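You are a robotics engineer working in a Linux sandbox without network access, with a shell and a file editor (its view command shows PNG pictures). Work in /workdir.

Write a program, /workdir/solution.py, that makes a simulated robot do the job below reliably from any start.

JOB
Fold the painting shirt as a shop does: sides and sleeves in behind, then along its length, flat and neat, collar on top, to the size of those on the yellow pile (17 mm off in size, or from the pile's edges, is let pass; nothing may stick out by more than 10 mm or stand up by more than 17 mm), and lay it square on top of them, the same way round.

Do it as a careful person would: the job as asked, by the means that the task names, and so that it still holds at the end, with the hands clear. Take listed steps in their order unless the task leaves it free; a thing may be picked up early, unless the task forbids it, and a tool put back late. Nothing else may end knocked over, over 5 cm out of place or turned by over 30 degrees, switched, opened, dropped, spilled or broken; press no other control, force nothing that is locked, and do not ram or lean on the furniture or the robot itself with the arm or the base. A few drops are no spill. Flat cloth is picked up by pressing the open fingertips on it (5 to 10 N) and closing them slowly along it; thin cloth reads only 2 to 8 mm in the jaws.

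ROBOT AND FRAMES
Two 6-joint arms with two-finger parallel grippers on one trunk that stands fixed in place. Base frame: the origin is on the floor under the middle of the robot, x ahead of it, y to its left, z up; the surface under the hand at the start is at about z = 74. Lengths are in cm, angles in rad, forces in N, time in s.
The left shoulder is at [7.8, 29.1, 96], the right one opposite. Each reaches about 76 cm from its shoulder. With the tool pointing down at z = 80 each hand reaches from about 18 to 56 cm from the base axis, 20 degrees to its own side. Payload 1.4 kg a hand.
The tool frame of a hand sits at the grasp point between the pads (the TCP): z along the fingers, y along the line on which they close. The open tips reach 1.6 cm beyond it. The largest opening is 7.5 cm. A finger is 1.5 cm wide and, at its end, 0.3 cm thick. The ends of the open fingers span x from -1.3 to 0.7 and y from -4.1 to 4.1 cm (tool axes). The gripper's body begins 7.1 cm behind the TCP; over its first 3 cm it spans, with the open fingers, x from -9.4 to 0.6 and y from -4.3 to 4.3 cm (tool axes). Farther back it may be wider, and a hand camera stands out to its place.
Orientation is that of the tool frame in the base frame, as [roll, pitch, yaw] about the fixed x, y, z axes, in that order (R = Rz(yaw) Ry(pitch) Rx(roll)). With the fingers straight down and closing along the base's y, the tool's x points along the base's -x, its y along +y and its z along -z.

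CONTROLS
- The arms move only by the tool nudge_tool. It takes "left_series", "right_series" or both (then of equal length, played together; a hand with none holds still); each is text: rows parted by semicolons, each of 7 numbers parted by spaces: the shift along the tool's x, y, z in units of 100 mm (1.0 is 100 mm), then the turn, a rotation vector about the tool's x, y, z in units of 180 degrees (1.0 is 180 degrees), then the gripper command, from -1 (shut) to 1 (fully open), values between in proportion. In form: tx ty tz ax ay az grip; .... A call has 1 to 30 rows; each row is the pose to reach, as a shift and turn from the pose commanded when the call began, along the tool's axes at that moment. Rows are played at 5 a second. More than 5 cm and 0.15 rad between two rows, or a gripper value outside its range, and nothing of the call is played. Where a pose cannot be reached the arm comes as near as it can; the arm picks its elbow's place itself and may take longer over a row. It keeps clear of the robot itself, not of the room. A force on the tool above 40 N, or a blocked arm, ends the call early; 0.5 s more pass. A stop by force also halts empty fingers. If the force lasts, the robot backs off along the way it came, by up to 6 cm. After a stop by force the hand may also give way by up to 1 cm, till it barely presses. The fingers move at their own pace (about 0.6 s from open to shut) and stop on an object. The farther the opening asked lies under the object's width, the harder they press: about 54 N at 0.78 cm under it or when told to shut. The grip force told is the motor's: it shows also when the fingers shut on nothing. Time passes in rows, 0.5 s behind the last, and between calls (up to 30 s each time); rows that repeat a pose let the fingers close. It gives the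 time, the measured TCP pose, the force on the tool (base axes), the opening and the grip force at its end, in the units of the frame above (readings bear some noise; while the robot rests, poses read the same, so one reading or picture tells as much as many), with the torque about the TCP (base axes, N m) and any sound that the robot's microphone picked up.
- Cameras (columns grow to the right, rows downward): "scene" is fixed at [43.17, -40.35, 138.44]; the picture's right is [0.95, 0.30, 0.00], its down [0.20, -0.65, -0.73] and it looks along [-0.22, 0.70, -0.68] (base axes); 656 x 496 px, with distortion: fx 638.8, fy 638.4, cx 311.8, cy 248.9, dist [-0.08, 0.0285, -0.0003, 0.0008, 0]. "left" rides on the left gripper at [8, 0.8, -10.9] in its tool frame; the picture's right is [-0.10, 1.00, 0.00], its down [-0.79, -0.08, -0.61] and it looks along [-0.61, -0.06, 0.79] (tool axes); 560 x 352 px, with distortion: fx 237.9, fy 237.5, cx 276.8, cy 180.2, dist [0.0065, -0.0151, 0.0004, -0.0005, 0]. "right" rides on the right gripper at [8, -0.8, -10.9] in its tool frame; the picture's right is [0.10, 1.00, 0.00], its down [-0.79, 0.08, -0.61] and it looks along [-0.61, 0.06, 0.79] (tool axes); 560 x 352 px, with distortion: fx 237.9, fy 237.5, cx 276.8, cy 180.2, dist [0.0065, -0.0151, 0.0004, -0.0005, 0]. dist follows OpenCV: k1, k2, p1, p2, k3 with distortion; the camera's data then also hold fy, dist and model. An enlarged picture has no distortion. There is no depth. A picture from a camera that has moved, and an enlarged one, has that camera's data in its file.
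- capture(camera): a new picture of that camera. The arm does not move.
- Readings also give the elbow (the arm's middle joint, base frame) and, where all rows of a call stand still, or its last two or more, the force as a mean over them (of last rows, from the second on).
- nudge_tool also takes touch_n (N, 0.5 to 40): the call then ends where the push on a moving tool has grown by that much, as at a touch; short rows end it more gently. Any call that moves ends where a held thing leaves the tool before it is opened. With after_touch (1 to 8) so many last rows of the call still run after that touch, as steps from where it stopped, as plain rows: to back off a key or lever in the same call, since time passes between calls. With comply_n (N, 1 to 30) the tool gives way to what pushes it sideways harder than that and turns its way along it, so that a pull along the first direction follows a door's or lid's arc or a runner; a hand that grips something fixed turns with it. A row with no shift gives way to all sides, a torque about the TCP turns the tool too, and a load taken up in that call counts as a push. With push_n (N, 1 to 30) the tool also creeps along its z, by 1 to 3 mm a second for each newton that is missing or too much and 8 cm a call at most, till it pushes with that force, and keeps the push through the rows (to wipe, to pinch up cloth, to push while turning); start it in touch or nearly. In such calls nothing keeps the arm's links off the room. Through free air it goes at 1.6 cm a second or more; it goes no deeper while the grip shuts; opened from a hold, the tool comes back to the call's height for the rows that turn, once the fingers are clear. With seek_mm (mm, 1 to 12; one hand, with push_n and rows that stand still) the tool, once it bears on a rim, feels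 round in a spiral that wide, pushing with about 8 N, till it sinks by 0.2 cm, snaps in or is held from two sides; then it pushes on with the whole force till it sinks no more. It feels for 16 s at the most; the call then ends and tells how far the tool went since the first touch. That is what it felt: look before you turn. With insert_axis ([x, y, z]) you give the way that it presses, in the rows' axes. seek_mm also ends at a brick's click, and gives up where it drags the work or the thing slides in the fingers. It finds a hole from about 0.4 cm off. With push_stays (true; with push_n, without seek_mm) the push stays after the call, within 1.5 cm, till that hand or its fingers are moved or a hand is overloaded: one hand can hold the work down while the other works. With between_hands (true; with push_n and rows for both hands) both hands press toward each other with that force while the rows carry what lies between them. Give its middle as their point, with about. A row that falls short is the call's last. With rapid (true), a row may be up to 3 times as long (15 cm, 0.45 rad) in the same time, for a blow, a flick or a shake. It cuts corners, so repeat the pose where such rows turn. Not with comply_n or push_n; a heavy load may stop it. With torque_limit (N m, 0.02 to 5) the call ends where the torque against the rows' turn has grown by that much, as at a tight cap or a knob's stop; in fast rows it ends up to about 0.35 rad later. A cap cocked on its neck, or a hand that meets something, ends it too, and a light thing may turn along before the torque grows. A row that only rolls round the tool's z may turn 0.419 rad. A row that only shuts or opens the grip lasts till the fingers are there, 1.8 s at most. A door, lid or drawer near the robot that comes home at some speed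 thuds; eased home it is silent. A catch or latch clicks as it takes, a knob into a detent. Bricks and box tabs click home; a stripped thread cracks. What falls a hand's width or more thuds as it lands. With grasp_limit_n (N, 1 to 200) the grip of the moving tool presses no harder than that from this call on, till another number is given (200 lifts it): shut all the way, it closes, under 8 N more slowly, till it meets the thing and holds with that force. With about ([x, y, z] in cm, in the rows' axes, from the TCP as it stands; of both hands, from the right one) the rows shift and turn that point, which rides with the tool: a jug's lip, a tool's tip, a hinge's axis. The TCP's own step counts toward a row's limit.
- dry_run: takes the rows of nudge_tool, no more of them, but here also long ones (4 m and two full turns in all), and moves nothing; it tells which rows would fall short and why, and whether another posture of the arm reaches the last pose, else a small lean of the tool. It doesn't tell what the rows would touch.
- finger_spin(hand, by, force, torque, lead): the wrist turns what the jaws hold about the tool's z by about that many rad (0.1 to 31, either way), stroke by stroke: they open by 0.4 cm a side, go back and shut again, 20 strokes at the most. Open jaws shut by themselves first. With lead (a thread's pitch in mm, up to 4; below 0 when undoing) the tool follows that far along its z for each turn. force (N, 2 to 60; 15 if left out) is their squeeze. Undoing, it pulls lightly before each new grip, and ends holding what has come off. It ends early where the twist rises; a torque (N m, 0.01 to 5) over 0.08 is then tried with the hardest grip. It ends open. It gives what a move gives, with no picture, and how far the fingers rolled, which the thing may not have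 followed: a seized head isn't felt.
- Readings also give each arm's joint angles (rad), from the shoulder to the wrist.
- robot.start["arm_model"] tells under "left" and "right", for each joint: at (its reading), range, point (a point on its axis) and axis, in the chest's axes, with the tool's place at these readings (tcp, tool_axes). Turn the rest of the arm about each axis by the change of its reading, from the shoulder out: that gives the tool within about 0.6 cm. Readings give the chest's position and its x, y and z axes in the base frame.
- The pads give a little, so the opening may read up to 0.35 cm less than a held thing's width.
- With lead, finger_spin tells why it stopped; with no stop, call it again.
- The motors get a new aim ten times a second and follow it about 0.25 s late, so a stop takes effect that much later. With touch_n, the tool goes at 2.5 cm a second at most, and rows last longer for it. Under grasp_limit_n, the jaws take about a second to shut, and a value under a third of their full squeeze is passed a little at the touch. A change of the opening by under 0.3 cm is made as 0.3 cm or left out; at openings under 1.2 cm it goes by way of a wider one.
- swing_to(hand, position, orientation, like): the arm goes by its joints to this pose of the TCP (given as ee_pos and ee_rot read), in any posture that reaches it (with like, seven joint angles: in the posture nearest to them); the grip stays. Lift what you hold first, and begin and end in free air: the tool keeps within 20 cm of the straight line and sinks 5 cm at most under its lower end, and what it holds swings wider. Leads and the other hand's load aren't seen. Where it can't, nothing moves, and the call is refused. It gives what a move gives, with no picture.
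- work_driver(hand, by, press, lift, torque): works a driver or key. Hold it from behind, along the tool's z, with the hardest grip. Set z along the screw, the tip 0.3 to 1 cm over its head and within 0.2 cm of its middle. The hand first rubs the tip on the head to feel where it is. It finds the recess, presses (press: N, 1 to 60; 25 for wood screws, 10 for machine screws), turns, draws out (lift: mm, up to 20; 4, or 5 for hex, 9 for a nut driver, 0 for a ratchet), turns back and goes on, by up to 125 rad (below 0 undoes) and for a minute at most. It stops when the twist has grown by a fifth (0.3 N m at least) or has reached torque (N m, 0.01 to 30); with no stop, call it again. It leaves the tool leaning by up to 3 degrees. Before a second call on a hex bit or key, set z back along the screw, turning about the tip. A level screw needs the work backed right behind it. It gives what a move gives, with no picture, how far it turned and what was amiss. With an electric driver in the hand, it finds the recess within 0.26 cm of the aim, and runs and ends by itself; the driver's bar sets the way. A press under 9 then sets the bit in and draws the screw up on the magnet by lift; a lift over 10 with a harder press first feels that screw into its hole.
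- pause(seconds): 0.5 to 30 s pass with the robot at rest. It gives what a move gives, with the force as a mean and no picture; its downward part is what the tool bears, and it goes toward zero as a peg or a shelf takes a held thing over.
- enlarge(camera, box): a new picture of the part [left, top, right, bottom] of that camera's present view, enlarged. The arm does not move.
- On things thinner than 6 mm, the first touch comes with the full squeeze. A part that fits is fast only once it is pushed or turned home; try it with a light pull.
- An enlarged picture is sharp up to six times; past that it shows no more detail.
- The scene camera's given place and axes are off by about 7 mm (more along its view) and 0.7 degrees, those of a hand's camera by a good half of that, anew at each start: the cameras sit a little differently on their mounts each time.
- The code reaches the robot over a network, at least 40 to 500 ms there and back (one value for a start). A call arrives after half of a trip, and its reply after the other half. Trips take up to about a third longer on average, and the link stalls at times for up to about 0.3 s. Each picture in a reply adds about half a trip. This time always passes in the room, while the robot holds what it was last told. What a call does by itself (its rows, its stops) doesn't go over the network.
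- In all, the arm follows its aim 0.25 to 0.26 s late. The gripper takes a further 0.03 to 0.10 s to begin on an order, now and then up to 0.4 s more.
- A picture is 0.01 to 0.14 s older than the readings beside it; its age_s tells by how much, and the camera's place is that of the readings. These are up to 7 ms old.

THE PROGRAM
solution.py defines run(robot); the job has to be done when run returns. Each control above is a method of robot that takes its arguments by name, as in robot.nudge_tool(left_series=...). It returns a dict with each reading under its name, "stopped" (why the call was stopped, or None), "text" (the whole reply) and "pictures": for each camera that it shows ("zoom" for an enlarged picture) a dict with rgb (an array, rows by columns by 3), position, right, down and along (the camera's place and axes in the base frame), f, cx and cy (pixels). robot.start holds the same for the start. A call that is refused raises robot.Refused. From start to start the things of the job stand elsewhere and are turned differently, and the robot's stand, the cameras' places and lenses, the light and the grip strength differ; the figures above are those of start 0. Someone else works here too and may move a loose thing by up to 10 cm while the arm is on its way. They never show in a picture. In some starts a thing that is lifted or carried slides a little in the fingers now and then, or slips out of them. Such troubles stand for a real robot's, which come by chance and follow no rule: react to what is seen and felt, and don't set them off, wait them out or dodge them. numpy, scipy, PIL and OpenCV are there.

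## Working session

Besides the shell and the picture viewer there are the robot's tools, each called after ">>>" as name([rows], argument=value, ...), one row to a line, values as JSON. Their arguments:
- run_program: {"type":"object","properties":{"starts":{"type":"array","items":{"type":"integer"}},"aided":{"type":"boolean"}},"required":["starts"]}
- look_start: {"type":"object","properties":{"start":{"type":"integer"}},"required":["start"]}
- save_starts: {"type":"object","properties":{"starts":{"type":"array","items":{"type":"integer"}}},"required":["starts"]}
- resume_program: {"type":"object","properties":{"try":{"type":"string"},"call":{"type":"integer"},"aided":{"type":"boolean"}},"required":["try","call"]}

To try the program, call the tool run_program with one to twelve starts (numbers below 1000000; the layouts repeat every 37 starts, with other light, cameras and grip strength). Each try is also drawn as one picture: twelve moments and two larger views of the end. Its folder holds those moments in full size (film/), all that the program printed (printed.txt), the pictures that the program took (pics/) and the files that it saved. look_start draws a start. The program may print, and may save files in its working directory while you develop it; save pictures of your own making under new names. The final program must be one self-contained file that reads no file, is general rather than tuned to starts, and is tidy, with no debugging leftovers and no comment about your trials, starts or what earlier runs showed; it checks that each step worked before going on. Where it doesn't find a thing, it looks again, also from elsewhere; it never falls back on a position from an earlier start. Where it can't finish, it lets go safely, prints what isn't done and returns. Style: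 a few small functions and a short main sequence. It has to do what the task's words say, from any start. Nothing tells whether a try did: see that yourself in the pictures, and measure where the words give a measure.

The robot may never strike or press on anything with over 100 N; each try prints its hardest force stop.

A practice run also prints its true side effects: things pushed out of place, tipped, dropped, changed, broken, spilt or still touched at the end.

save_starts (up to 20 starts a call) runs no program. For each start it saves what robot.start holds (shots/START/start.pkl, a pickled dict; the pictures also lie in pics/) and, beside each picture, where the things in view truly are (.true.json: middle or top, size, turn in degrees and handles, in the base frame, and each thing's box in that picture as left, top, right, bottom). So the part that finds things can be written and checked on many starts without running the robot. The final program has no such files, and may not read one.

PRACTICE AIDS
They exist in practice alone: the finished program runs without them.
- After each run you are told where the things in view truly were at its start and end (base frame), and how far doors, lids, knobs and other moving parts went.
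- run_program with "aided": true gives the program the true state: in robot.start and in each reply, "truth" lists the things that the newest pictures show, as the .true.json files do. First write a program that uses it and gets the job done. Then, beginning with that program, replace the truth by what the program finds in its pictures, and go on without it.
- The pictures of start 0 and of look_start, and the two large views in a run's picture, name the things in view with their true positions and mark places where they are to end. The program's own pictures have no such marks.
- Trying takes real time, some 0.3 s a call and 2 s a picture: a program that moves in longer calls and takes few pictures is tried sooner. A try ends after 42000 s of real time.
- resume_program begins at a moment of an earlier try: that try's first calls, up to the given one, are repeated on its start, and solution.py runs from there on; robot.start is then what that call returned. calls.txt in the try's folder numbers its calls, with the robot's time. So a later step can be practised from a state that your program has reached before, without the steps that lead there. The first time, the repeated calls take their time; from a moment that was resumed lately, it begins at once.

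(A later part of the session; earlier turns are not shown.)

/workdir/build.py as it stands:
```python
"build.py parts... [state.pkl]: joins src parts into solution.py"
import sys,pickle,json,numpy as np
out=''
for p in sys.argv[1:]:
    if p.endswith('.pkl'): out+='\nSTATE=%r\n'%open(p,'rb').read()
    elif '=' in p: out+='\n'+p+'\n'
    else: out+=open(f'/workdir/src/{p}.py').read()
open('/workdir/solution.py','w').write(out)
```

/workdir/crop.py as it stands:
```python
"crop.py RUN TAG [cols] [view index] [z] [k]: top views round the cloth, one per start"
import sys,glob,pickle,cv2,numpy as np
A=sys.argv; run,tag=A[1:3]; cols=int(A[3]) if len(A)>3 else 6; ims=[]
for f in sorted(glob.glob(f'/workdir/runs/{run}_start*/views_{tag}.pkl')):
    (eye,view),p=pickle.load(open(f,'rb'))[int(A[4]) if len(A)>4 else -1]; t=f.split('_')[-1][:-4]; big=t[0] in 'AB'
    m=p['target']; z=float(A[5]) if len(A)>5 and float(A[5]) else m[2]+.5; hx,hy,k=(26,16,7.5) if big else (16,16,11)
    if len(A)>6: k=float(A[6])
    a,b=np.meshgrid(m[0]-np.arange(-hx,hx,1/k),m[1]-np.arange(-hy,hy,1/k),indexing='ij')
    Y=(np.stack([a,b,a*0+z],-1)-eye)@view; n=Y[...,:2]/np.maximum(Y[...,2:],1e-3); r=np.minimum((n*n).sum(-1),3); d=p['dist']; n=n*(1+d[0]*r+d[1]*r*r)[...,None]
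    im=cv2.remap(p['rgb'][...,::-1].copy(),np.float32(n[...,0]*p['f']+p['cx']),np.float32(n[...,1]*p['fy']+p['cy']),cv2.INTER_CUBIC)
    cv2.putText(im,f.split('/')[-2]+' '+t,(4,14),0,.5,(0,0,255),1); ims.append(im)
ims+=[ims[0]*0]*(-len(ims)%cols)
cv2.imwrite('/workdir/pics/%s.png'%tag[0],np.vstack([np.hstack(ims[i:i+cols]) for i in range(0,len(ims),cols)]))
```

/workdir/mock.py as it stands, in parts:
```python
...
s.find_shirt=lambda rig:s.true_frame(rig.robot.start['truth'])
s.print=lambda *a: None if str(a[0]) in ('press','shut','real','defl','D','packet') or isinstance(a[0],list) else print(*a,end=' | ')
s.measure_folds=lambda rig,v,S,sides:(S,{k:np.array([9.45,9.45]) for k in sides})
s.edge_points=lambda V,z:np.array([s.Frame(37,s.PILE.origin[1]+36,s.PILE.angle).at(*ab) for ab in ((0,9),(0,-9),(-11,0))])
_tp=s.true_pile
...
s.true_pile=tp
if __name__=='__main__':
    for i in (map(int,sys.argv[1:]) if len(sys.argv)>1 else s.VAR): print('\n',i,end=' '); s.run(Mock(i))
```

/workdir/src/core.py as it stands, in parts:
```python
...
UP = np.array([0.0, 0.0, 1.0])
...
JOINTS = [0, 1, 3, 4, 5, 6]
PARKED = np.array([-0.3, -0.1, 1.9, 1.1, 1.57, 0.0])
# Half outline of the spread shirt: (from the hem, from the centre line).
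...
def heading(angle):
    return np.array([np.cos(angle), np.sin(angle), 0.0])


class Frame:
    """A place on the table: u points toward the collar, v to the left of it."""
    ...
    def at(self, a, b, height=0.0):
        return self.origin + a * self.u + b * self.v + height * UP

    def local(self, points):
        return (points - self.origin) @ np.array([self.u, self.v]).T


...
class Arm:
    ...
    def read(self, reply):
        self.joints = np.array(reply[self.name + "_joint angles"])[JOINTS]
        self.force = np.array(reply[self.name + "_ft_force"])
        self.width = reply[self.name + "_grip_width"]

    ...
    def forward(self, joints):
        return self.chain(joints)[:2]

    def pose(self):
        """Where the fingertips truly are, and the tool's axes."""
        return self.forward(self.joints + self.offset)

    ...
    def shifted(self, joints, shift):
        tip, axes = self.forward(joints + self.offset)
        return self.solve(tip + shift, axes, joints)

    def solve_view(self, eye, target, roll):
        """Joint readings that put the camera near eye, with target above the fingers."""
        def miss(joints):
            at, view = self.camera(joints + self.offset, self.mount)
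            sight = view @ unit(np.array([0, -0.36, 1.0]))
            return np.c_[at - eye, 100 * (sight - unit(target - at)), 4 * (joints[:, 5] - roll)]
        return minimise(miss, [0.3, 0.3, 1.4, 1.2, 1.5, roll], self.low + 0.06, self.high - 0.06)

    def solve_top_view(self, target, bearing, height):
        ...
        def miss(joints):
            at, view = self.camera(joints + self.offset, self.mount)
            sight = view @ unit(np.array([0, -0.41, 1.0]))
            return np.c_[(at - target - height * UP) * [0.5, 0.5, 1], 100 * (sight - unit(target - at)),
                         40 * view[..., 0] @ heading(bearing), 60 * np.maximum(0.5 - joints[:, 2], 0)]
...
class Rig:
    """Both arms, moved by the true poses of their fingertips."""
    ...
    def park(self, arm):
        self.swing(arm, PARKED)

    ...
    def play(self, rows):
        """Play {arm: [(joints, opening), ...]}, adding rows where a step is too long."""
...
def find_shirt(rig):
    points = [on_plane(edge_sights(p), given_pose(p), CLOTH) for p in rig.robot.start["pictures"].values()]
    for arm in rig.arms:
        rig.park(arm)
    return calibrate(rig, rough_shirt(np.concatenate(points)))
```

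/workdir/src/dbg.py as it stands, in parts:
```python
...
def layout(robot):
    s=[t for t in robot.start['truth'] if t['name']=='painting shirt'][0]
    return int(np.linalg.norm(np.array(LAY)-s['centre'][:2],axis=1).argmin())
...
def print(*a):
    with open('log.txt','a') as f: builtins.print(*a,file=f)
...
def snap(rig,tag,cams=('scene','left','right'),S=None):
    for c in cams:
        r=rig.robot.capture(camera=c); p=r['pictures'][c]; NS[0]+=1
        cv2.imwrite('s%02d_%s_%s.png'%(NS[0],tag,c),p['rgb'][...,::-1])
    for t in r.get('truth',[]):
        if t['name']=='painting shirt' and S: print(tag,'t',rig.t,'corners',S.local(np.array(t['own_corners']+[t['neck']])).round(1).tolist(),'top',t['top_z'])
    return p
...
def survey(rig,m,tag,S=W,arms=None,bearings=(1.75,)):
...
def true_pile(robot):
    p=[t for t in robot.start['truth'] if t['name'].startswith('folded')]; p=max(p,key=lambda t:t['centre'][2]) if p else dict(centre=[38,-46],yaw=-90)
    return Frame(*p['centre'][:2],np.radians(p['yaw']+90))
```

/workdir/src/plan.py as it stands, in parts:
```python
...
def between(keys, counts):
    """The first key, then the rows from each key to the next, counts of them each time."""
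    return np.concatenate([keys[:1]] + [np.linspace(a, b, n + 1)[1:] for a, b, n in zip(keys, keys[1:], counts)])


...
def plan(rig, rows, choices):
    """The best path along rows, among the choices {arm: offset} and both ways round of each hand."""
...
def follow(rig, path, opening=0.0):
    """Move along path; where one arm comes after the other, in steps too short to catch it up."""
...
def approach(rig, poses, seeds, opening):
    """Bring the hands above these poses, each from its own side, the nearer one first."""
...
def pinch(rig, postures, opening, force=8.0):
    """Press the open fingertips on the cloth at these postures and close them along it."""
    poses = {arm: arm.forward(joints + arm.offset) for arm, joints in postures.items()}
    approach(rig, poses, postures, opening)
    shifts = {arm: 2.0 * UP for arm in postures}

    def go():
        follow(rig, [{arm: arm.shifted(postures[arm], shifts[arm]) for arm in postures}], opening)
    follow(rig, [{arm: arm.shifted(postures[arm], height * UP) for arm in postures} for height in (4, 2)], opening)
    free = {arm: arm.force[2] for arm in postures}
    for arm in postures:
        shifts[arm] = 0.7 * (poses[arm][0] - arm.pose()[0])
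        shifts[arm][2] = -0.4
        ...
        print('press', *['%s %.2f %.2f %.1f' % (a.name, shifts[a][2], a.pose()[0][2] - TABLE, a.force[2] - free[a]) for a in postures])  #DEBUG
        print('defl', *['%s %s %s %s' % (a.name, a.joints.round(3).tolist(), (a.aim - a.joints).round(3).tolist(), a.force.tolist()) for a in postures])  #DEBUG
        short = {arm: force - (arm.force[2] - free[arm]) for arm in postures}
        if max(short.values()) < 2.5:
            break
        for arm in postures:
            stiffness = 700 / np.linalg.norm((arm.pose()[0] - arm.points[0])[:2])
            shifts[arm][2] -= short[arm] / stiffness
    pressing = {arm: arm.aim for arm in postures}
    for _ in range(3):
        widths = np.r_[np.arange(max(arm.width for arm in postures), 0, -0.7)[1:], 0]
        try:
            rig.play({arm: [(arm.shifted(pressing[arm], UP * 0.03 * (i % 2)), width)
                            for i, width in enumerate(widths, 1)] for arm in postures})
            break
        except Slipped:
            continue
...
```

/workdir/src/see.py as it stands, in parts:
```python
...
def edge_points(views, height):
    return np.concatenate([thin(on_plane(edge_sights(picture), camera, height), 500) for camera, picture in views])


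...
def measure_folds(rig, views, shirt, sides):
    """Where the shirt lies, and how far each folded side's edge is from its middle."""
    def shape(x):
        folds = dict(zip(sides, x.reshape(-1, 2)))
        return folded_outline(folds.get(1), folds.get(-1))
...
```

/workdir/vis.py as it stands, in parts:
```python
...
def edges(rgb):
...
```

View /workdir/pics/m.png

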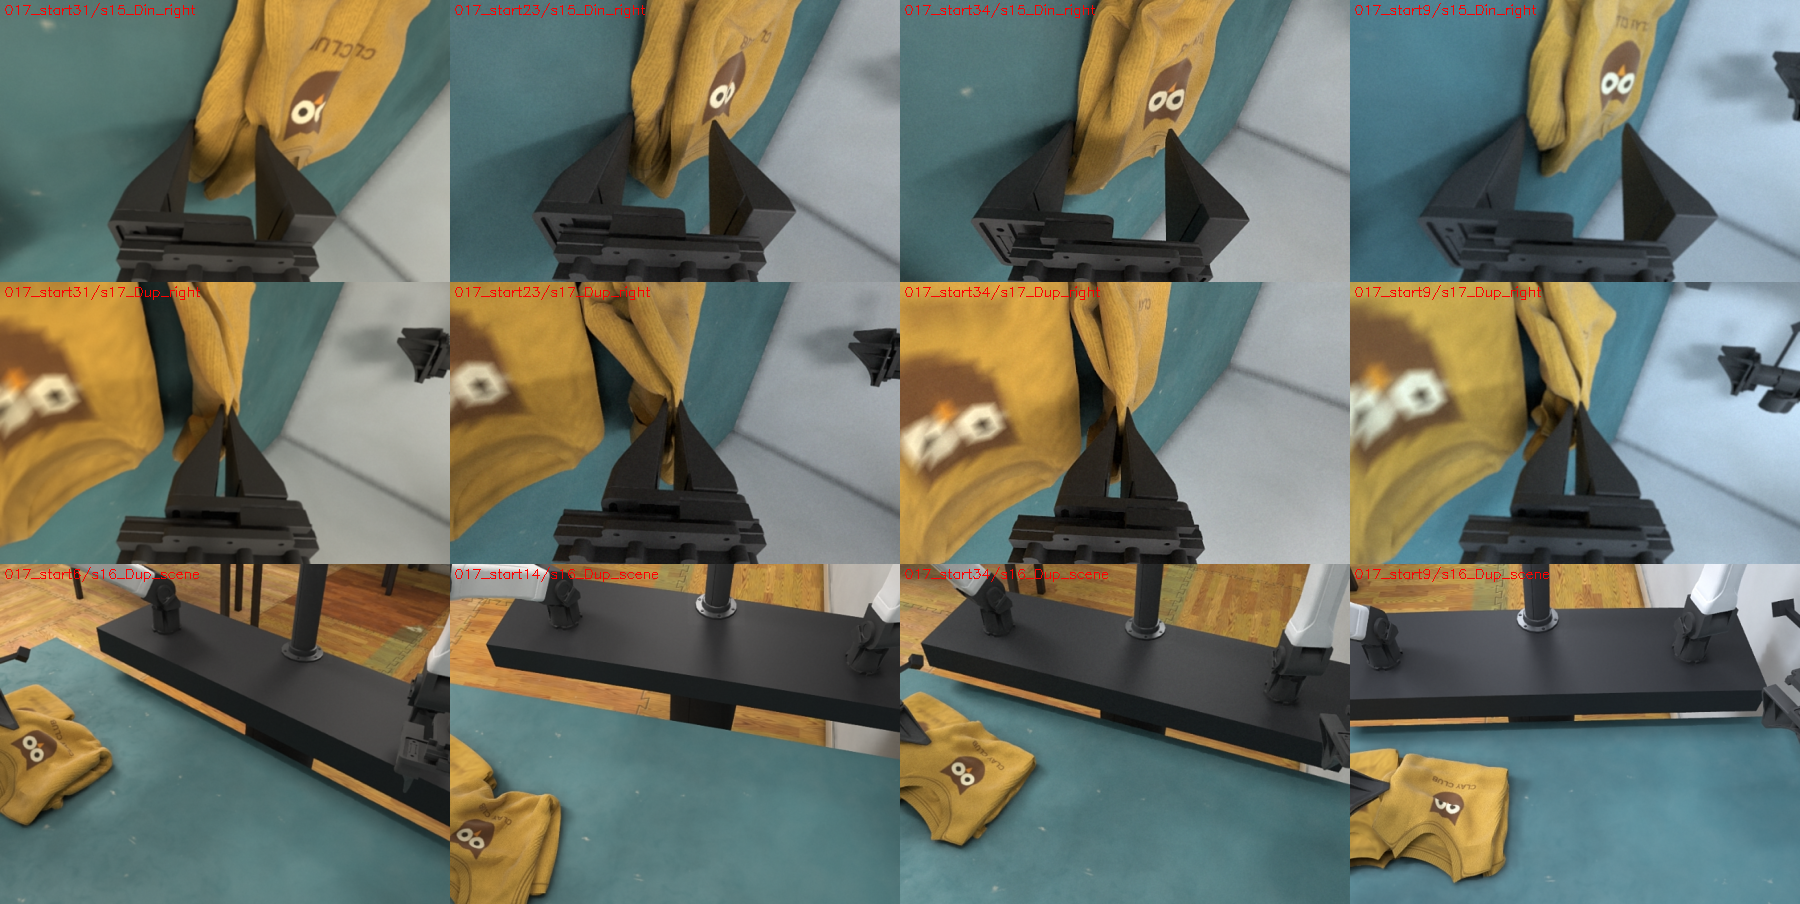

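```bash
cd /workdir && export OMP_NUM_THREADS=1 && python - <<'E'
p='src/core.py'; s=open(p).read()
s=s.replace("[0, -0.41, 1.0]","[0, -0.33, 1.0]")
s=s.replace('''    def solve_view(self''','''    def pressing(self, joints, force):
        """The aim that makes the soft joints press straight down with this force."""
        levers = (self.forward(joints + 1e-6 * np.eye(6))[0] - self.forward(joints)[0])[:, 2] / 1e-6
        return np.clip(joints - force * levers / STIFFNESS, self.low + 0.005, self.high - 0.005)

    def solve_view(self''')
s=s.replace("PARKED = ","STIFFNESS = np.array([260, 260, 200, 45, 28, 28]) * 100.0     # N cm per rad\nPARKED = ")
open(p,'w').write(s)
p='src/plan.py'; s=open(p).read()
a=s.index('    shifts = {arm: 2.0'); b=s.index("    pressing = {arm")
s=s[:a]+'''    follow(rig, [{arm: arm.shifted(postures[arm], height * UP) for arm in postures} for height in (4, 2.5)], opening)
    free = {arm: arm.force[2] for arm in postures}
    touch = {arm: arm.shifted(postures[arm], (poses[arm][0] - arm.pose()[0]) * [0.7, 0.7, 0] + 0.35 * UP)
             for arm in postures}
    push = {arm: force for arm in postures}
    for _ in range(4):
        follow(rig, [touch] * (_ == 0) + [{arm: arm.pressing(touch[arm], push[arm]) for arm in postures}], opening)
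        print('press', *['%s %.2f %s %.1f' % (a.name, push[a], (a.pose()[0] - poses[a][0]).round(1), a.force[2] - free[a]) for a in postures])  #DEBUG
        short = {arm: force - (arm.force[2] - free[arm]) for arm in postures}
        if max(short.values()) < 2.5:
            break
        push = {arm: push[arm] + short[arm] for arm in postures}
'''+s[b:]
open(p,'w').write(s)
E
cat > src/e8.py <<'E'
def work_place(S,side):
    m=S.at(21.5,0); ang=np.clip(S.angle,.17,.26); x=max(m[0]-4,min(m[0],43))
    T=Frame(*(np.array([x,9-2*side+.8*(x-43),0])-21.5*heading(ang))[:2],ang)
    drag=min(side*(T.at(a,0)-S.at(a,0))[1] for a in (0,43))
    return Frame(T.origin[0],T.origin[1]+side*max(0,-drag),ang)
def side_rows(S,T,side,b,end,tilt=.2,top=18):
    S,T=[Frame(*F.at(0,side*b[0])[:2],F.angle+side*(b[1]-b[0])/42) for F in (S,T)]
    keys=np.array([[*F.at(0,-side*d,h),F.angle,-side*t] for F,d,h,t in
        ((S,0,0,0),(S,2,5,0),(S,11,top-2,0),(T,16,top,0),(T,15.5,14.5,0),(T,4,3.3,tilt*.7),(T,end,1.2,tilt),(T,end-2,4,tilt),(T,end-2,10,tilt/2))])
    return between(keys,[2,4,2+int(np.linalg.norm(keys[3,:3]-keys[2,:3])/4),1,6,3,2,2])
def side_fold(rig,P,w,F):
    pinch(rig,P[0],w,F)
    follow(rig,P[1:-4]); print([a.width for a in rig.arms]); follow(rig,P[-5:],2.5)
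def length_fold(rig,S,edges,w,inset,taut,peel,wait,end):
    e={s:edges[s].mean() for s in edges}; ang=S.angle+(np.diff(edges[1])-np.diff(edges[-1]))[0]/86
    F=Frame(*S.at(20.7,(e[1]-e[-1])/2)[:2],ang); b=(e[1]+e[-1])/2-inset
    def k(d,h,t=0): return [*F.at(d,0,h),ang-np.pi/2,t]
    keys=np.array([k(0,0),k(.1*peel,4),k(peel,22),k(peel-2,18),k(peel-15,5.5,.2),k(peel-19.3-end,2,.4),k(peel-21.3-end,5,.4),k(peel-21.3-end,10,.2)])
    P=plan(rig,between(keys,[2,5,1,5,3,2,2]),[{rig.left:-b,rig.right:b}])
    P[1:]=[{a:a.shifted(q,a.side*taut*F.v) for a,q in p.items()} for p in P[1:]]
    pinch(rig,P[0],w,9)
    if wait: follow(rig,P[1:8]); snap(rig,'Cup',['scene']); print('up',[F.local(a.pose()[0]).round(1) for a in rig.arms],b)
    follow(rig,P[8 if wait else 1:-4]); print([a.width for a in rig.arms]); follow(rig,P[-5:],3)
    return Frame(*F.at(peel-10.5-end,0)[:2],ang)
def drag(rig,V,E,tilt,w,lift,at):
    R=rig.right; q=E.local(edge_points(V,75)); q=q[(abs(q)<15).all(1)]
    bl,br=[np.median(q[(abs(q[:,0])<4)&(q[:,1]*s>0),1]) for s in (1,-1)]; a0=np.median(q[(abs(q[:,1])<6)&(q[:,0]<0),0]); print('packet',bl,br,a0)
    def row(F,a,b,h,w,t=tilt): return [*(F.at(a,b,h)+w/2*(F.v*np.cos(t)+UP*np.sin(t))),F.angle,t,w]
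    p=rig.pile; m=a0+at; n=at-11.5; hw=(bl-br)/2-1.5; t2=.8
    K=[row(E,m,br-2.5,3,w),row(E,m,br-2,0,w),row(E,m,br+1,-.1,w),row(E,m,br+1,0,0),row(E,m,br+lift**2/40,lift,0),row(p,n,max(18,16-hw),lift,0)]
    K+=[row(p,n,-hw+min(h-.8,h*h/16+1.5,16),4.2+h,0,t) for h,t in zip(np.linspace(lift-4.2,.8,4),np.linspace(tilt,t2,4))]
    K+=[row(p,n,-hw,4.8,4,t2),row(p,n,-hw-5,4.8,4,t2),row(p,n,-hw-6,14,4,t2)]
    K=between(np.array(K),[2,3,6,5,7,5,2,2,2,3,4,3]); P=plan(rig,K[:,:5],[{R:0}]); print('D joints',P[0][R].round(2),P[-1][R].round(2))
    approach(rig,{R:R.forward(P[0][R]+R.offset)},P[0],w)
    def go(i,j): rig.play({R:[(P[n][R],K[n,5]) for n in range(i,j)]}); print('D',j,R.width,R.pose()[0].round(1),K[j-1,:3].round(1),R.force)
    go(0,12); go(12,17); snap(rig,'Dup',['scene','right']); go(17,35); go(35,len(P))
# side: first (hem, shoulder), second, end | length: opening, inset, taut, peel, wait, end | drag: tilt, opening, lift, at
VAR={25:((9,9),(8.5,8.5),-2, 6,4,.5,8,0,1, .5,5.5,13,11.5),20:((9,9),(8.5,8.5),-3, 6,3,.5,8,0,1, .5,5.5,16,11.5),22:((9,9.5),(8.5,8.5),-2, 5,4,.5,8,0,2, .5,5.5,24,11.5),
     23:((9,9),(8,8),-2, 6,4,1,8,1,1, .3,5.5,13,11.5),31:((9,9),(9,9),-4, 6,5,.5,8,1,1, .7,6,13,10),32:((9,9.5),(9,8),-2, 6,3,1,8,0,2, .3,5.5,24,12.5),
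     34:((9,9),(8.5,8.5),-2, 6,4,.5,14,0,1, .7,6,16,10),6:((9,9),(9,9),-3, 5,3,1,14,0,3, .5,5.5,11.5,10),8:((9,9),(8.5,8.5),-1, 6,4,.5,4,0,0, .5,5.5,13,12.5),
     9:((9.5,9.5),(9.5,9.5),-3, 6,4,.5,8,0,1, .3,5.5,16,11.5),14:((8.5,9.5),(8.5,9.5),-3, 5,5,1,8,1,2, .7,6,24,11.5),3:((9,9),(8.5,8.5),-2, 7.5,4,0,8,1,1, .5,7,13,11.5)}
def run(robot):
    rig=Rig(robot); v=VAR.get(layout(robot),VAR[32]); print(v); t=time.time(); rig.pile=p=true_pile(robot)
    S=find_shirt(rig); ends=[{rig.left:39.8,rig.right:2.8},{rig.left:2.8,rig.right:39.8}]
    try:
        side=-1 if S.origin[1]>13 and S.origin[0]<26 else 1
        T=work_place(S,side); print('T',side,T.origin[:2].round(1),np.degrees(T.angle).round(1))
        side_fold(rig,plan(rig,side_rows(S,T,side,v[0],v[2]),ends),4,8); T=Frame(*T.at(0,side*(2-v[2]))[:2],T.angle)
        S,e=measure_folds(rig,survey(rig,T.at(22,0),'A',T),T,[side])
        side_fold(rig,plan(rig,side_rows(S,S,-side,v[1],v[2]),ends),4,8); S=Frame(*S.at(0,-side*(2-v[2]))[:2],S.angle)
        S,e=measure_folds(rig,survey(rig,S.at(22,0),'B',S),S,[1,-1])
        E=length_fold(rig,S,e,*v[3:9]); V=survey(rig,E.at(0,0,2),'C',E,bearings=(E.angle,E.angle+1.57))
        drag(rig,V,E,*v[9:]); survey(rig,p.at(0,0,6),'D',p,[rig.right],(p.angle,p.angle+1.57))
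    except (Failed,robot.Refused) as e: print('FAIL',e)
    print('real',time.time()-t)
E
python - <<'E'
p='/workdir/mock.py'; s=open(p).read()
a=s.index('s.edge_points='); b=s.index("if __name__")
s=s[:a]+'''def sv(rig,m,tag,S=None,*a,**k):
    [rig.park(x) for x in rig.arms]; return S
s.survey=sv; s.edge_points=lambda E,z:np.array([E.at(*ab) for ab in ((0,9),(0,-9),(-11,0))])
'''+s[b:]
open(p,'w').write(s.replace("'packet')","'packet','up')"))
E
python build.py core plan see dbg e8 && time python mock.py | cut -d'|' -f2-
```

```text
 T 1 [20.4  1.4] 11.8 | plan 1 0.6 1.0 23 0.7 gap 5.4 | plan 2 0.7 1.1 9 0.7 gap 5.2 | plan 2 1.0 1.2 16 1.2 gap 4.5 | plan 1 0.1 0.7 44 0.4 gap False | D joints [0.43 0.81 1.52 0.69 1.09 0.26] [-0.93  0.87  1.09  1.5   0.68 -0.98] | 
 T -1 [19.4  5.2] 9.7 | plan 2 0.9 1.4 23 1.3 gap 3.3 | plan 1 0.7 1.0 23 0.9 gap 4.9 | plan 2 0.9 1.2 12 0.9 gap 5.4 | plan 1 0.1 0.4 44 0.1 gap False | D joints [0.51 0.8  1.55 0.62 1.1  0.38] [-0.84  0.79  1.21  1.5   0.8  -0.86] | 
 T 1 [21.8  3.3] 9.9 | plan 2 0.8 1.2 22 0.9 gap 4.6 | plan 1 0.8 1.4 9 0.8 gap 4.9 | plan 2 1.0 1.3 10 1.1 gap 4.3 | plan 1 0.1 0.1 44 0.0 gap False | D joints [0.45 0.82 1.51 0.66 1.09 0.32] [-1.06  0.69  1.4   1.5   0.89 -0.78] | 
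 T 1 [21.   2.8] 9.7 | plan 2 0.8 1.1 22 0.9 gap 4.7 | plan 2 0.8 1.3 9 0.8 gap 4.9 | plan 2 1.0 1.2 10 1.2 gap 4.8 | plan 1 0.0 0.2 44 0.0 gap False | D joints [0.52 0.84 1.42 0.77 1.29 0.37] [-0.81  0.63  1.5   1.5   0.92 -0.9 ] | 
 T 1 [21.8  3.4] 9.7 | plan 2 1.1 1.2 23 1.2 gap 4.1 | plan 1 0.8 1.4 9 0.8 gap 4.9 | plan 2 1.2 1.9 16 1.9 gap 3.2 | plan 1 0.1 0.3 44 0.0 gap False | D joints [0.39 0.8  1.6  0.56 0.89 0.28] [-0.73  0.76  1.27  1.5   0.83 -0.85] | 
 T 1 [21.9  2.7] 11.4 | plan 1 0.7 1.1 22 0.8 gap 5.2 | plan 1 0.7 1.2 9 0.8 gap 5.2 | plan 3 0.8 0.9 18 0.8 gap 6.7 | plan 1 0.1 0.3 16 0.0 gap False | D joints [0.52 0.89 1.33 0.81 1.29 0.34] [-1.16  0.77  1.25  1.5   0.84 -0.74] | 
 T 1 [21.   5.8] 13.4 | plan 1 0.7 1.2 21 1.0 gap 4.6 | plan 1 0.7 1.4 9 0.6 gap 5.1 | plan 2 1.0 1.3 11 1.3 gap 4.0 | plan 1 0.1 0.1 0 0.0 gap False | D joints [0.44 1.05 1.12 0.75 0.9  0.3 ] [-0.95  0.67  1.45  1.5   0.91 -0.79] | 
 T 1 [21.8  6.1] 9.7 | plan 2 1.4 1.5 23 1.3 gap 2.2 | plan 2 0.8 1.5 9 0.7 gap 4.7 | plan 3 0.8 1.0 7 0.7 gap 6.7 | plan 1 0.1 0.4 44 0.2 gap False | D joints [0.49 0.96 1.23 0.76 1.11 0.37] [-0.8   0.92  0.96  1.5   0.76 -0.66] | 
 T 1 [22.2  1.5] 14.9 | plan 1 0.3 0.9 23 0.7 gap 5.3 | plan 1 0.7 1.1 9 0.7 gap 5.5 | plan 3 1.1 1.2 18 1.0 gap 4.0 | plan 1 0.1 0.2 44 0.0 gap False | D joints [0.45 0.84 1.46 0.73 1.08 0.22] [-1.14  0.78  1.25  1.5   0.85 -0.7 ] | 
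 T 1 [21.8  8.4] 9.7 | plan 2 1.4 1.5 21 1.4 gap 2.5 | plan 2 0.9 1.6 9 0.7 gap 4.7 | plan 2 1.0 1.5 11 1.4 gap 4.0 | plan 1 0.1 0.4 44 0.0 gap False | D joints [0.61 0.96 1.19 0.83 1.31 0.47] [-0.78  0.71  1.35  1.5   0.84 -0.93] | 
 T 1 [21.9  2.9] 11.1 | plan 1 0.8 1.1 22 1.0 gap 4.7 | plan 1 0.8 1.4 9 0.8 gap 4.8 | plan 1 1.2 2.5 16 2.5 gap 2.2 | plan 1 0.1 0.3 44 0.1 gap False | D joints [0.38 0.84 1.54 0.61 0.89 0.24] [-0.93  1.01  0.81  1.5   0.76 -0.48] | 
 T 1 [20.7  2.5] 9.7 | plan 3 0.9 1.1 24 0.9 gap 4.7 | plan 2 0.7 1.3 9 0.8 gap 5.2 | plan 2 1.0 1.3 10 1.2 gap 4.3 | plan 1 0.1 0.4 44 0.2 gap False | D joints [0.45 0.8  1.53 0.66 1.09 0.32] [-1.09  0.86  1.08  1.5   0.78 -0.77] | 
real	1m9.182s
user	1m9.125s
sys	0m0.044s
```

>>> run_program(starts=[25,20,22,23,31,32,34,6,8,9,14,3], aided=true)

```text
start 25: the program ran to its end; ended at 165 s after 110 calls; force stops 0; side effects: none; picture: runs/018_start25/film.png
truly, at the start (base frame, cm): painting shirt middle [43.1, 6.0, 74.2], its own corners (two of the hem, then the upper outer ends) [[17.0, 17.6, 74.2], [23.8, -15.0, 74.2], [59.5, -16.3, 74.3], [49.2, 33.1, 74.3]], the middle of its top edge [63.0, 10.2, 74.2], 100% lying open; folded painting shirt middle [35.4, -41.6, 77.1], turned -77.0 degrees; folded painting shirt middle [36.5, -40.4, 75.0], turned -80.0 degrees
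truly, at the end (base frame, cm): painting shirt middle [35.7, -42.1, 79.4], its own corners (two of the hem, then the upper outer ends) [[44.8, -34.7, 78.6], [43.4, -50.6, 77.9], [39.6, -38.0, 79.3], [43.4, -43.6, 78.8]], the middle of its top edge [47.1, -43.7, 78.3], 29% lying open; folded painting shirt middle [35.4, -41.6, 77.1], turned -77.0 degrees; folded painting shirt middle [36.5, -40.4, 75.0], turned -80.0 degrees

start 20: the program ran to its end; ended at 164 s after 109 calls; force stops 0; side effects: none; picture: runs/018_start20/film.png
truly, at the start (base frame, cm): painting shirt middle [42.2, 13.9, 74.2], its own corners (two of the hem, then the upper outer ends) [[20.3, 32.2, 74.2], [17.9, -1.0, 74.2], [51.8, -12.1, 74.3], [55.5, 38.2, 74.3]], the middle of its top edge [62.4, 12.4, 74.2], 100% lying open; folded painting shirt middle [36.1, -37.0, 77.1], turned -87.0 degrees; folded painting shirt middle [37.2, -36.4, 75.0], turned -90.0 degrees
truly, at the end (base frame, cm): painting shirt middle [37.6, -37.3, 79.6], its own corners (two of the hem, then the upper outer ends) [[46.9, -30.3, 78.5], [46.3, -40.3, 79.1], [42.1, -35.1, 78.6], [41.8, -44.6, 80.0]], the middle of its top edge [48.1, -39.3, 77.3], 27% lying open; folded painting shirt middle [36.0, -37.0, 77.1], turned -87.0 degrees; folded painting shirt middle [37.1, -36.4, 75.0], turned -90.0 degrees

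start 22: the program ran to its end; ended at 179 s after 98 calls; force stops 1, the hardest at 40 N; side effects: sh tee is still touched; picture: runs/018_start22/film.png
truly, at the start (base frame, cm): painting shirt middle [45.9, 0.9, 74.2], its own corners (two of the hem, then the upper outer ends) [[20.2, 13.3, 74.2], [26.0, -19.5, 74.2], [61.5, -22.0, 74.3], [52.9, 27.7, 74.3]], the middle of its top edge [65.9, 4.4, 74.2], 100% lying open; folded painting shirt middle [32.9, -40.6, 77.1], turned -112.0 degrees; folded painting shirt middle [33.8, -40.2, 75.0], turned -115.0 degrees
truly, at the end (base frame, cm): painting shirt middle [39.0, 6.0, 75.4], its own corners (two of the hem, then the upper outer ends) [[45.3, 11.8, 74.3], [49.0, -0.1, 74.2], [43.5, 11.3, 76.1], [44.0, 5.1, 74.6]], the middle of its top edge [50.3, 7.8, 74.2], 29% lying open; folded painting shirt middle [33.8, -40.2, 75.0], turned -115.0 degrees; folded painting shirt middle [32.9, -40.6, 77.1], turned -112.0 degrees

start 23: the program ran to its end; ended at 187 s after 113 calls; force stops 0; side effects: none; picture: runs/018_start23/film.png
truly, at the start (base frame, cm): painting shirt middle [43.9, 2.6, 74.2], its own corners (two of the hem, then the upper outer ends) [[18.6, 15.8, 74.2], [23.3, -17.1, 74.2], [58.8, -20.8, 74.3], [51.7, 29.2, 74.3]], the middle of its top edge [64.0, 5.5, 74.2], 100% lying open; folded painting shirt middle [31.0, -32.4, 77.1], turned -90.0 degrees; folded painting shirt middle [32.0, -32.1, 75.0], turned -92.0 degrees
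truly, at the end (base frame, cm): painting shirt middle [31.2, -32.2, 79.4], its own corners (two of the hem, then the upper outer ends) [[39.7, -27.0, 78.6], [38.2, -39.7, 78.3], [35.5, -28.6, 79.3], [38.2, -33.8, 78.7]], the middle of its top edge [42.4, -35.2, 78.3], 30% lying open; folded painting shirt middle [31.0, -32.4, 77.1], turned -89.0 degrees; folded painting shirt middle [32.0, -32.1, 75.0], turned -92.0 degrees

start 31: the program ran to its end; ended at 150 s after 110 calls; force stops 0; side effects: none; picture: runs/018_start31/film.png
truly, at the start (base frame, cm): painting shirt middle [46.0, 4.4, 74.2], its own corners (two of the hem, then the upper outer ends) [[21.5, 19.0, 74.2], [24.4, -14.2, 74.2], [59.6, -19.8, 74.3], [55.3, 30.5, 74.3]], the middle of its top edge [66.2, 6.1, 74.2], 100% lying open; folded painting shirt middle [37.5, -32.8, 77.1], turned -84.0 degrees; folded painting shirt middle [38.7, -32.0, 75.0], turned -87.0 degrees
truly, at the end (base frame, cm): painting shirt middle [35.9, -29.1, 79.0], its own corners (two of the hem, then the upper outer ends) [[43.9, -23.6, 79.0], [44.1, -38.8, 79.9], [40.2, -23.1, 79.5], [41.7, -31.5, 80.5]], the middle of its top edge [47.7, -26.5, 79.2], 29% lying open; folded painting shirt middle [37.5, -32.8, 77.1], turned -84.0 degrees; folded painting shirt middle [38.7, -32.0, 75.0], turned -87.0 degrees

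start 32: the program ran to its end; ended at 165 s after 110 calls; force stops 0; side effects: none; picture: runs/018_start32/film.png
truly, at the start (base frame, cm): painting shirt middle [45.7, 1.2, 74.2], its own corners (two of the hem, then the upper outer ends) [[19.7, 13.0, 74.2], [26.3, -19.7, 74.2], [61.9, -21.2, 74.3], [51.9, 28.2, 74.2]], the middle of its top edge [65.6, 5.2, 74.2], 100% lying open; folded painting shirt middle [33.0, -45.5, 77.1], turned -117.0 degrees; folded painting shirt middle [33.8, -45.1, 75.0], turned -119.0 degrees
truly, at the end (base frame, cm): painting shirt middle [36.1, -42.6, 78.9], its own corners (two of the hem, then the upper outer ends) [[48.3, -36.1, 74.5], [38.1, -53.2, 78.3], [39.8, -43.4, 79.0], [48.5, -31.3, 74.1]], the middle of its top edge [41.5, -48.9, 78.3], 29% lying open; folded painting shirt middle [33.0, -45.5, 77.1], turned -117.0 degrees; folded painting shirt middle [33.8, -45.1, 75.0], turned -119.0 degrees

start 34: the program ran to its end; ended at 163 s after 108 calls; force stops 0; side effects: none; picture: runs/018_start34/film.png
truly, at the start (base frame, cm): painting shirt middle [43.5, 11.2, 74.2], its own corners (two of the hem, then the upper outer ends) [[17.1, 22.0, 74.2], [24.8, -10.4, 74.2], [60.5, -10.8, 74.3], [48.8, 38.4, 74.3]], the middle of its top edge [63.2, 15.8, 74.2], 100% lying open; folded painting shirt middle [34.5, -37.1, 77.1], turned -106.0 degrees; folded painting shirt middle [35.5, -37.1, 75.0], turned -108.0 degrees
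truly, at the end (base frame, cm): painting shirt middle [34.3, -31.5, 78.2], its own corners (two of the hem, then the upper outer ends) [[37.6, -15.1, 74.8], [45.7, -22.9, 74.8], [37.4, -32.3, 79.1], [43.1, -25.7, 75.1]], the middle of its top edge [42.4, -41.4, 78.3], 37% lying open; folded painting shirt middle [34.5, -37.1, 77.1], turned -106.0 degrees; folded painting shirt middle [35.5, -37.1, 75.0], turned -108.0 degrees

start 6: the program ran to its end; ended at 172 s after 110 calls; force stops 0; side effects: none; picture: runs/018_start6/film.png
truly, at the start (base frame, cm): painting shirt middle [46.9, 5.5, 74.2], its own corners (two of the hem, then the upper outer ends) [[24.2, 22.7, 74.2], [23.3, -10.5, 74.2], [57.7, -20.0, 74.3], [59.0, 30.4, 74.3]], the middle of its top edge [67.2, 5.0, 74.2], 100% lying open; folded painting shirt middle [44.1, -38.4, 77.1], turned -95.0 degrees; folded painting shirt middle [45.1, -38.5, 75.0], turned -97.0 degrees
truly, at the end (base frame, cm): painting shirt middle [45.2, -38.4, 79.4], its own corners (two of the hem, then the upper outer ends) [[54.2, -32.2, 78.5], [51.1, -46.8, 78.3], [50.3, -35.8, 79.2], [50.3, -40.0, 78.8]], the middle of its top edge [55.8, -41.4, 77.3], 30% lying open; folded painting shirt middle [44.1, -38.3, 77.1], turned -95.0 degrees; folded painting shirt middle [45.1, -38.5, 75.0], turned -98.0 degrees

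start 8: the program ran to its end; ended at 203 s after 109 calls; force stops 0; side effects: none; picture: runs/018_start8/film.png
truly, at the start (base frame, cm): painting shirt middle [47.2, 1.3, 74.2], its own corners (two of the hem, then the upper outer ends) [[19.1, 6.1, 74.2], [33.6, -23.8, 74.2], [68.5, -16.4, 74.3], [46.5, 29.0, 74.3]], the middle of its top edge [65.4, 10.1, 74.2], 100% lying open; folded painting shirt middle [34.0, -45.3, 77.1], turned -120.0 degrees; folded painting shirt middle [34.8, -45.0, 75.0], turned -123.0 degrees
truly, at the end (base frame, cm): painting shirt middle [37.0, -43.4, 79.3], its own corners (two of the hem, then the upper outer ends) [[46.0, -44.6, 78.1], [38.3, -54.6, 78.5], [42.1, -43.8, 80.2], [40.3, -48.6, 78.7]], the middle of its top edge [44.3, -51.5, 76.9], 27% lying open; folded painting shirt middle [33.6, -45.7, 77.1], turned -122.0 degrees; folded painting shirt middle [34.8, -45.0, 75.0], turned -123.0 degrees

start 9: the program ran to its end; ended at 191 s after 110 calls; force stops 0; side effects: none; picture: runs/018_start9/film.png
truly, at the start (base frame, cm): painting shirt middle [44.8, 6.5, 74.2], its own corners (two of the hem, then the upper outer ends) [[23.1, 25.0, 74.2], [20.4, -8.2, 74.2], [54.2, -19.5, 74.3], [58.3, 30.8, 74.3]], the middle of its top edge [65.0, 4.9, 74.2], 100% lying open; folded painting shirt middle [33.3, -33.7, 77.1], turned -81.0 degrees; folded painting shirt middle [34.4, -32.6, 75.0], turned -84.0 degrees
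truly, at the end (base frame, cm): painting shirt middle [33.2, -33.3, 79.0], its own corners (two of the hem, then the upper outer ends) [[42.6, -22.6, 77.2], [38.3, -44.4, 74.8], [38.6, -36.4, 79.0], [39.3, -30.7, 78.7]], the middle of its top edge [44.9, -36.5, 78.3], 34% lying open; folded painting shirt middle [33.3, -33.7, 77.1], turned -81.0 degrees; folded painting shirt middle [34.4, -32.6, 75.0], turned -84.0 degrees

start 14: the program ran to its end; ended at 150 s after 111 calls; force stops 0; side effects: none; picture: runs/018_start14/film.png
truly, at the start (base frame, cm): painting shirt middle [47.1, 0.0, 74.2], its own corners (two of the hem, then the upper outer ends) [[21.2, 11.9, 74.2], [27.6, -20.8, 74.2], [63.2, -22.5, 74.3], [53.5, 27.0, 74.3]], the middle of its top edge [67.0, 3.9, 74.2], 100% lying open; folded painting shirt middle [45.3, -45.6, 77.1], turned -114.0 degrees; folded painting shirt middle [46.2, -45.2, 75.0], turned -117.0 degrees
truly, at the end (base frame, cm): painting shirt middle [48.2, -42.5, 78.4], its own corners (two of the hem, then the upper outer ends) [[60.5, -32.8, 74.2], [50.4, -52.7, 78.9], [52.5, -45.7, 79.1], [60.1, -35.4, 74.6]], the middle of its top edge [56.0, -51.0, 78.0], 34% lying open; folded painting shirt middle [45.3, -45.7, 77.1], turned -114.0 degrees; folded painting shirt middle [46.2, -45.2, 75.0], turned -117.0 degrees

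start 3: the program ran to its end; ended at 174 s after 110 calls; force stops 0; side effects: none; picture: runs/018_start3/film.png
truly, at the start (base frame, cm): painting shirt middle [43.5, -10.2, 74.2], its own corners (two of the hem, then the upper outer ends) [[19.5, 5.2, 74.2], [21.3, -28.1, 74.2], [56.4, -34.7, 74.3], [53.6, 15.7, 74.3]], the middle of its top edge [63.8, -9.0, 74.2], 100% lying open; folded painting shirt middle [36.2, -46.3, 77.1], turned -106.0 degrees; folded painting shirt middle [37.2, -46.2, 75.0], turned -108.0 degrees
truly, at the end (base frame, cm): painting shirt middle [37.3, -40.2, 78.0], its own corners (two of the hem, then the upper outer ends) [[42.5, -25.7, 74.5], [42.3, -29.7, 74.8], [39.8, -42.2, 79.1], [46.5, -30.8, 74.9]], the middle of its top edge [45.6, -50.7, 78.3], 36% lying open; folded painting shirt middle [36.2, -46.3, 77.1], turned -106.0 degrees; folded painting shirt middle [37.2, -46.2, 75.0], turned -108.0 degrees
```

```bash
cd /workdir && export OMP_NUM_THREADS=1; python crop.py 018 B 12 -1 0 5; python crop.py 018 C 6 -2 0 9;  python crop.py 018 D 6 -2 0 9; python -c "
import cv2,numpy as np
I=[cv2.imread('pics/%s.png'%c) for c in 'BCD']; w=max(i.shape[1] for i in I)
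cv2.imwrite('pics/m.png',np.vstack([np.pad(i,((0,0),(0,w-i.shape[1]),(0,0))) for i in I]))"; for d in runs/018_*; do echo $d $(head -1 $d/log.txt); echo "   " $(grep "^B t" $d/log.txt | cut -d' ' -f5-) $(grep "^folds" $d/log.txt | tail -1| cut -d']' -f2) $(grep "^shut" $d/log.txt | tail -1 | cut -d' ' -f3-); echo "   " $(grep "^C t" $d/log.txt | cut -d' ' -f5-) $(grep "^D [0-9]" $d/log.txt | cut -d' ' -f3) $(grep "^D t" $d/log.txt | grep -o "top.*") $(grep "^up" $d/log.txt); done; grep STOP runs/018_start22/log.txt
```

```text
runs/018_start14 ((8.5, 9.5), (8.5, 9.5), -3, 5, 5, 1, 8, 1, 2, 0.7, 6, 24, 11.5)
    [[1.0, 4.4], [0.6, -3.8], [35.5, 4.5], [34.9, -0.6], [42.9, 0.7]] top 76.3 9.6 [ 9.3 10.8 9.5 9. left 0.47 [ 0.3 -0.4 0.3] right 0.51 [0. 0.5 0.3]
    [[5.7, 4.3], [6.3, -5.8], [5.3, 0.9], [3.5, 0.6], [10.9, -1.4]] top 77.9 0.49 0.49 0.44 4.05 top 82.0 up [array([8.6, 5.1]), array([ 8.7, -5.6])] 4.65505355020459
runs/018_start20 ((9, 9), (8.5, 8.5), -3, 6, 3, 0.5, 8, 0, 1, 0.5, 5.5, 16, 11.5)
    [[0.3, 0.9], [0.8, -2.3], [34.0, 6.3], [34.8, -5.1], [42.7, 1.0]] top 76.5 10.3 [ 5.3 5.5 10.5 10.6 left 0.73 [ 0.1 -0.1 0.2] right 0.63 [-0.2 0.3 0.4]
    [[5.7, 5.2], [6.9, -1.7], [2.8, 1.6], [3.2, -5.5], [9.3, 1.0]] top 77.6 0.89 0.82 0.82 3.99 top 82.6
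runs/018_start22 ((9, 9.5), (8.5, 8.5), -2, 5, 4, 0.5, 8, 0, 2, 0.5, 5.5, 24, 11.5)
    [[1.3, 2.9], [0.3, -5.3], [34.3, 3.7], [36.0, -5.8], [43.4, -0.5]] top 76.7 12.8 [ 9.2 10.8 7.5 5.7 left 0.66 [ 0. -0. 0.2] right 0.70 [-0.3 0.3 0.6]
    [[8.0, 3.8], [8.5, -8.7], [6.1, 3.8], [5.0, -2.3], [11.8, -1.3]] top 77.7
runs/018_start23 ((9, 9), (8, 8), -2, 6, 4, 1, 8, 1, 1, 0.3, 5.5, 13, 11.5)
    [[0.8, 4.5], [0.4, -2.9], [33.5, 6.5], [35.1, -3.0], [42.4, 1.4]] top 76.5 10.7 [ 9.4 10.5 8. 6.6 left 0.51 [ 0.1 -0.1 0.4] right 0.63 [-0.4 0.4 0.5]
    [[5.7, 5.0], [6.2, -6.0], [2.6, 4.9], [3.7, -1.2], [9.5, -1.4]] top 77.6 0.87 0.53 0.53 4.03 top 81.9 up [array([8.8, 4.8]), array([ 8.6, -5.5])] 4.621436395008015
runs/018_start25 ((9, 9), (8.5, 8.5), -2, 6, 4, 0.5, 8, 0, 1, 0.5, 5.5, 13, 11.5)
    [[1.1, 3.2], [1.0, -3.0], [34.6, 5.8], [35.4, -7.1], [43.4, -0.2]] top 76.3 15.0 [8.8 7.9 8.5 8.7 left 0.67 [ 0.2 -0.5 0.6] right 0.71 [0. 0.3 0.3]
    [[9.3, 6.0], [7.7, -8.6], [4.7, 4.2], [7.7, -2.4], [11.4, -0.9]] top 77.7 0.83 0.78 0.81 4.0 top 82.6
runs/018_start3 ((9, 9), (8.5, 8.5), -2, 7.5, 4, 0, 8, 1, 1, 0.5, 7, 13, 11.5)
    [[0.2, 3.9], [0.1, -2.2], [33.8, 4.2], [33.9, -6.4], [42.6, -0.0]] top 76.5 8.3 [8.6 9. 8.8 7.8 left 0.67 [ 0. -0.1 0.3] right 0.69 [0.4 0.7 0.7]
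    [[5.7, 1.3], [2.4, -0.4], [2.1, 4.4], [4.1, -3.9], [9.6, -1.2]] top 77.9 0.67 0.44 0.44 4.03 top 81.9 up [array([8.7, 4. ]), array([ 8.7, -4.5])] 4.550120392893568
runs/018_start31 ((9, 9), (9, 9), -4, 6, 5, 0.5, 8, 1, 1, 0.7, 6, 13, 10)
    [[1.0, 4.6], [0.2, -4.1], [34.5, 5.0], [35.4, -7.2], [43.1, -1.6]] top 76.3 6.8 [ 8.7 9.3 10.5 7.6 left 0.71 [ 0.4 -0.6 0.6] right 0.70 [0.2 0.6 0.4]
    [[5.9, 3.7], [5.2, -11.2], [2.8, 4.1], [2.9, -4.0], [10.2, -1.2]] top 78.1 0.37 0.36 0.37 3.96 top 82.6 up [array([9. , 3.9]), array([ 8.9, -4.3])] 4.016439021533328
runs/018_start32 ((9, 9.5), (9, 8), -2, 6, 3, 1, 8, 0, 2, 0.3, 5.5, 24, 12.5)
    [[1.9, 1.4], [1.1, -3.1], [35.0, 3.7], [35.6, -4.1], [43.3, -0.0]] top 76.7 6.9 [10.2 11.1 7.1 4.5 left 0.62 [-0.1 0. 0.1] right 0.76 [-0.2 0.3 0.3]
    [[6.3, 1.5], [7.5, -4.6], [6.0, 4.7], [5.7, -0.7], [10.8, -0.4]] top 77.8 0.56 0.56 0.56 3.95 top 82.6
runs/018_start34 ((9, 9), (8.5, 8.5), -2, 6, 4, 0.5, 14, 0, 1, 0.7, 6, 16, 10)
    [[0.2, 4.2], [-1.0, -2.8], [33.4, 5.0], [33.5, -6.5], [41.8, -0.7]] top 76.6 12.6 [8.5 8.9 9.1 7. left 0.70 [ 0.1 -0.2 0.3] right 0.86 [-0.2 0.5 0.5]
    [[5.8, 5.3], [5.8, -3.7], [0.8, 6.7], [3.0, -3.3], [8.5, -0.5]] top 78.0 0.46 0.46 0.46 3.94 top 81.5
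runs/018_start6 ((9, 9), (9, 9), -3, 5, 3, 1, 14, 0, 3, 0.5, 5.5, 11.5, 10)
    [[0.9, 3.0], [1.0, -3.6], [34.7, 4.6], [32.2, -4.6], [43.2, -0.4]] top 76.6 8.6 [9.7 9.4 8.9 7.3 left 0.66 [ 0.3 -0.1 0.3] right 0.63 [-0.3 0.5 0.5]
    [[7.1, 6.1], [7.4, -6.5], [4.4, 4.2], [4.4, -1.1], [10.6, 1.0]] top 77.7 0.84 0.8 0.8 4.03 top 82.0
runs/018_start8 ((9, 9), (8.5, 8.5), -1, 6, 4, 0.5, 4, 0, 0, 0.5, 5.5, 13, 12.5)
    [[0.9, 2.9], [0.0, -5.6], [33.6, 5.1], [35.9, -4.9], [43.1, 1.4]] top 76.5 15.5 [7.9 9. 8.8 8.3 left 0.64 [ 0.2 -0.1 0.3] right 0.70 [-0.3 0.5 0.8]
    [[6.2, 3.7], [7.4, -5.9], [3.7, 3.7], [3.8, -1.3], [10.2, 1.1]] top 77.9 0.87 0.81 0.84 4.03 top 82.2
runs/018_start9 ((9.5, 9.5), (9.5, 9.5), -3, 6, 4, 0.5, 8, 0, 1, 0.3, 5.5, 16, 11.5)
    [[1.0, 5.2], [0.7, -6.0], [34.5, 2.6], [33.9, -2.5], [43.2, -1.4]] top 76.5 8.8 [ 9.2 10.4 9.5 9. left 0.68 [ 0. -0.5 0.7] right 0.65 [0.3 0.4 0.2]
    [[9.4, 5.8], [4.1, -11.2], [3.7, -2.4], [5.4, -0.6], [11.0, -2.9]] top 78.4 0.74 0.43 0.43 4.03 top 84.1
STOP stopped in row 5 (left hand): the held thing left the tool; the commanded pose is now the measured one ['left_ft_force: [-0.2, 0.8, 5.2]', 'left_grip_width: 1.34', 'left_finger_force: 3.1', 'right_ft_force: [-0.4, -1.2, 2.3]', 'right_grip_width: 1.33', 'right_finger_force: 2.2']
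STOP stopped in row 10 (right hand): the force on the tool passed its limit at 40 N (the readings are from after the stop); the commanded pose is now the measured one ['left_ft_force: [0.2, -0.7, -0.2]', 'left_grip_width: 7.43', 'left_finger_force: 0.2', 'right_ft_force: [3.9, 2.1, 0.8]', 'right_grip_width: 4.68', 'right_finger_force: 0.1', 'stopped in row 10 (right hand): the force on the tool passed its limit at 40 N (the readings are from after the stop); the commanded pose is now the measured one']
```

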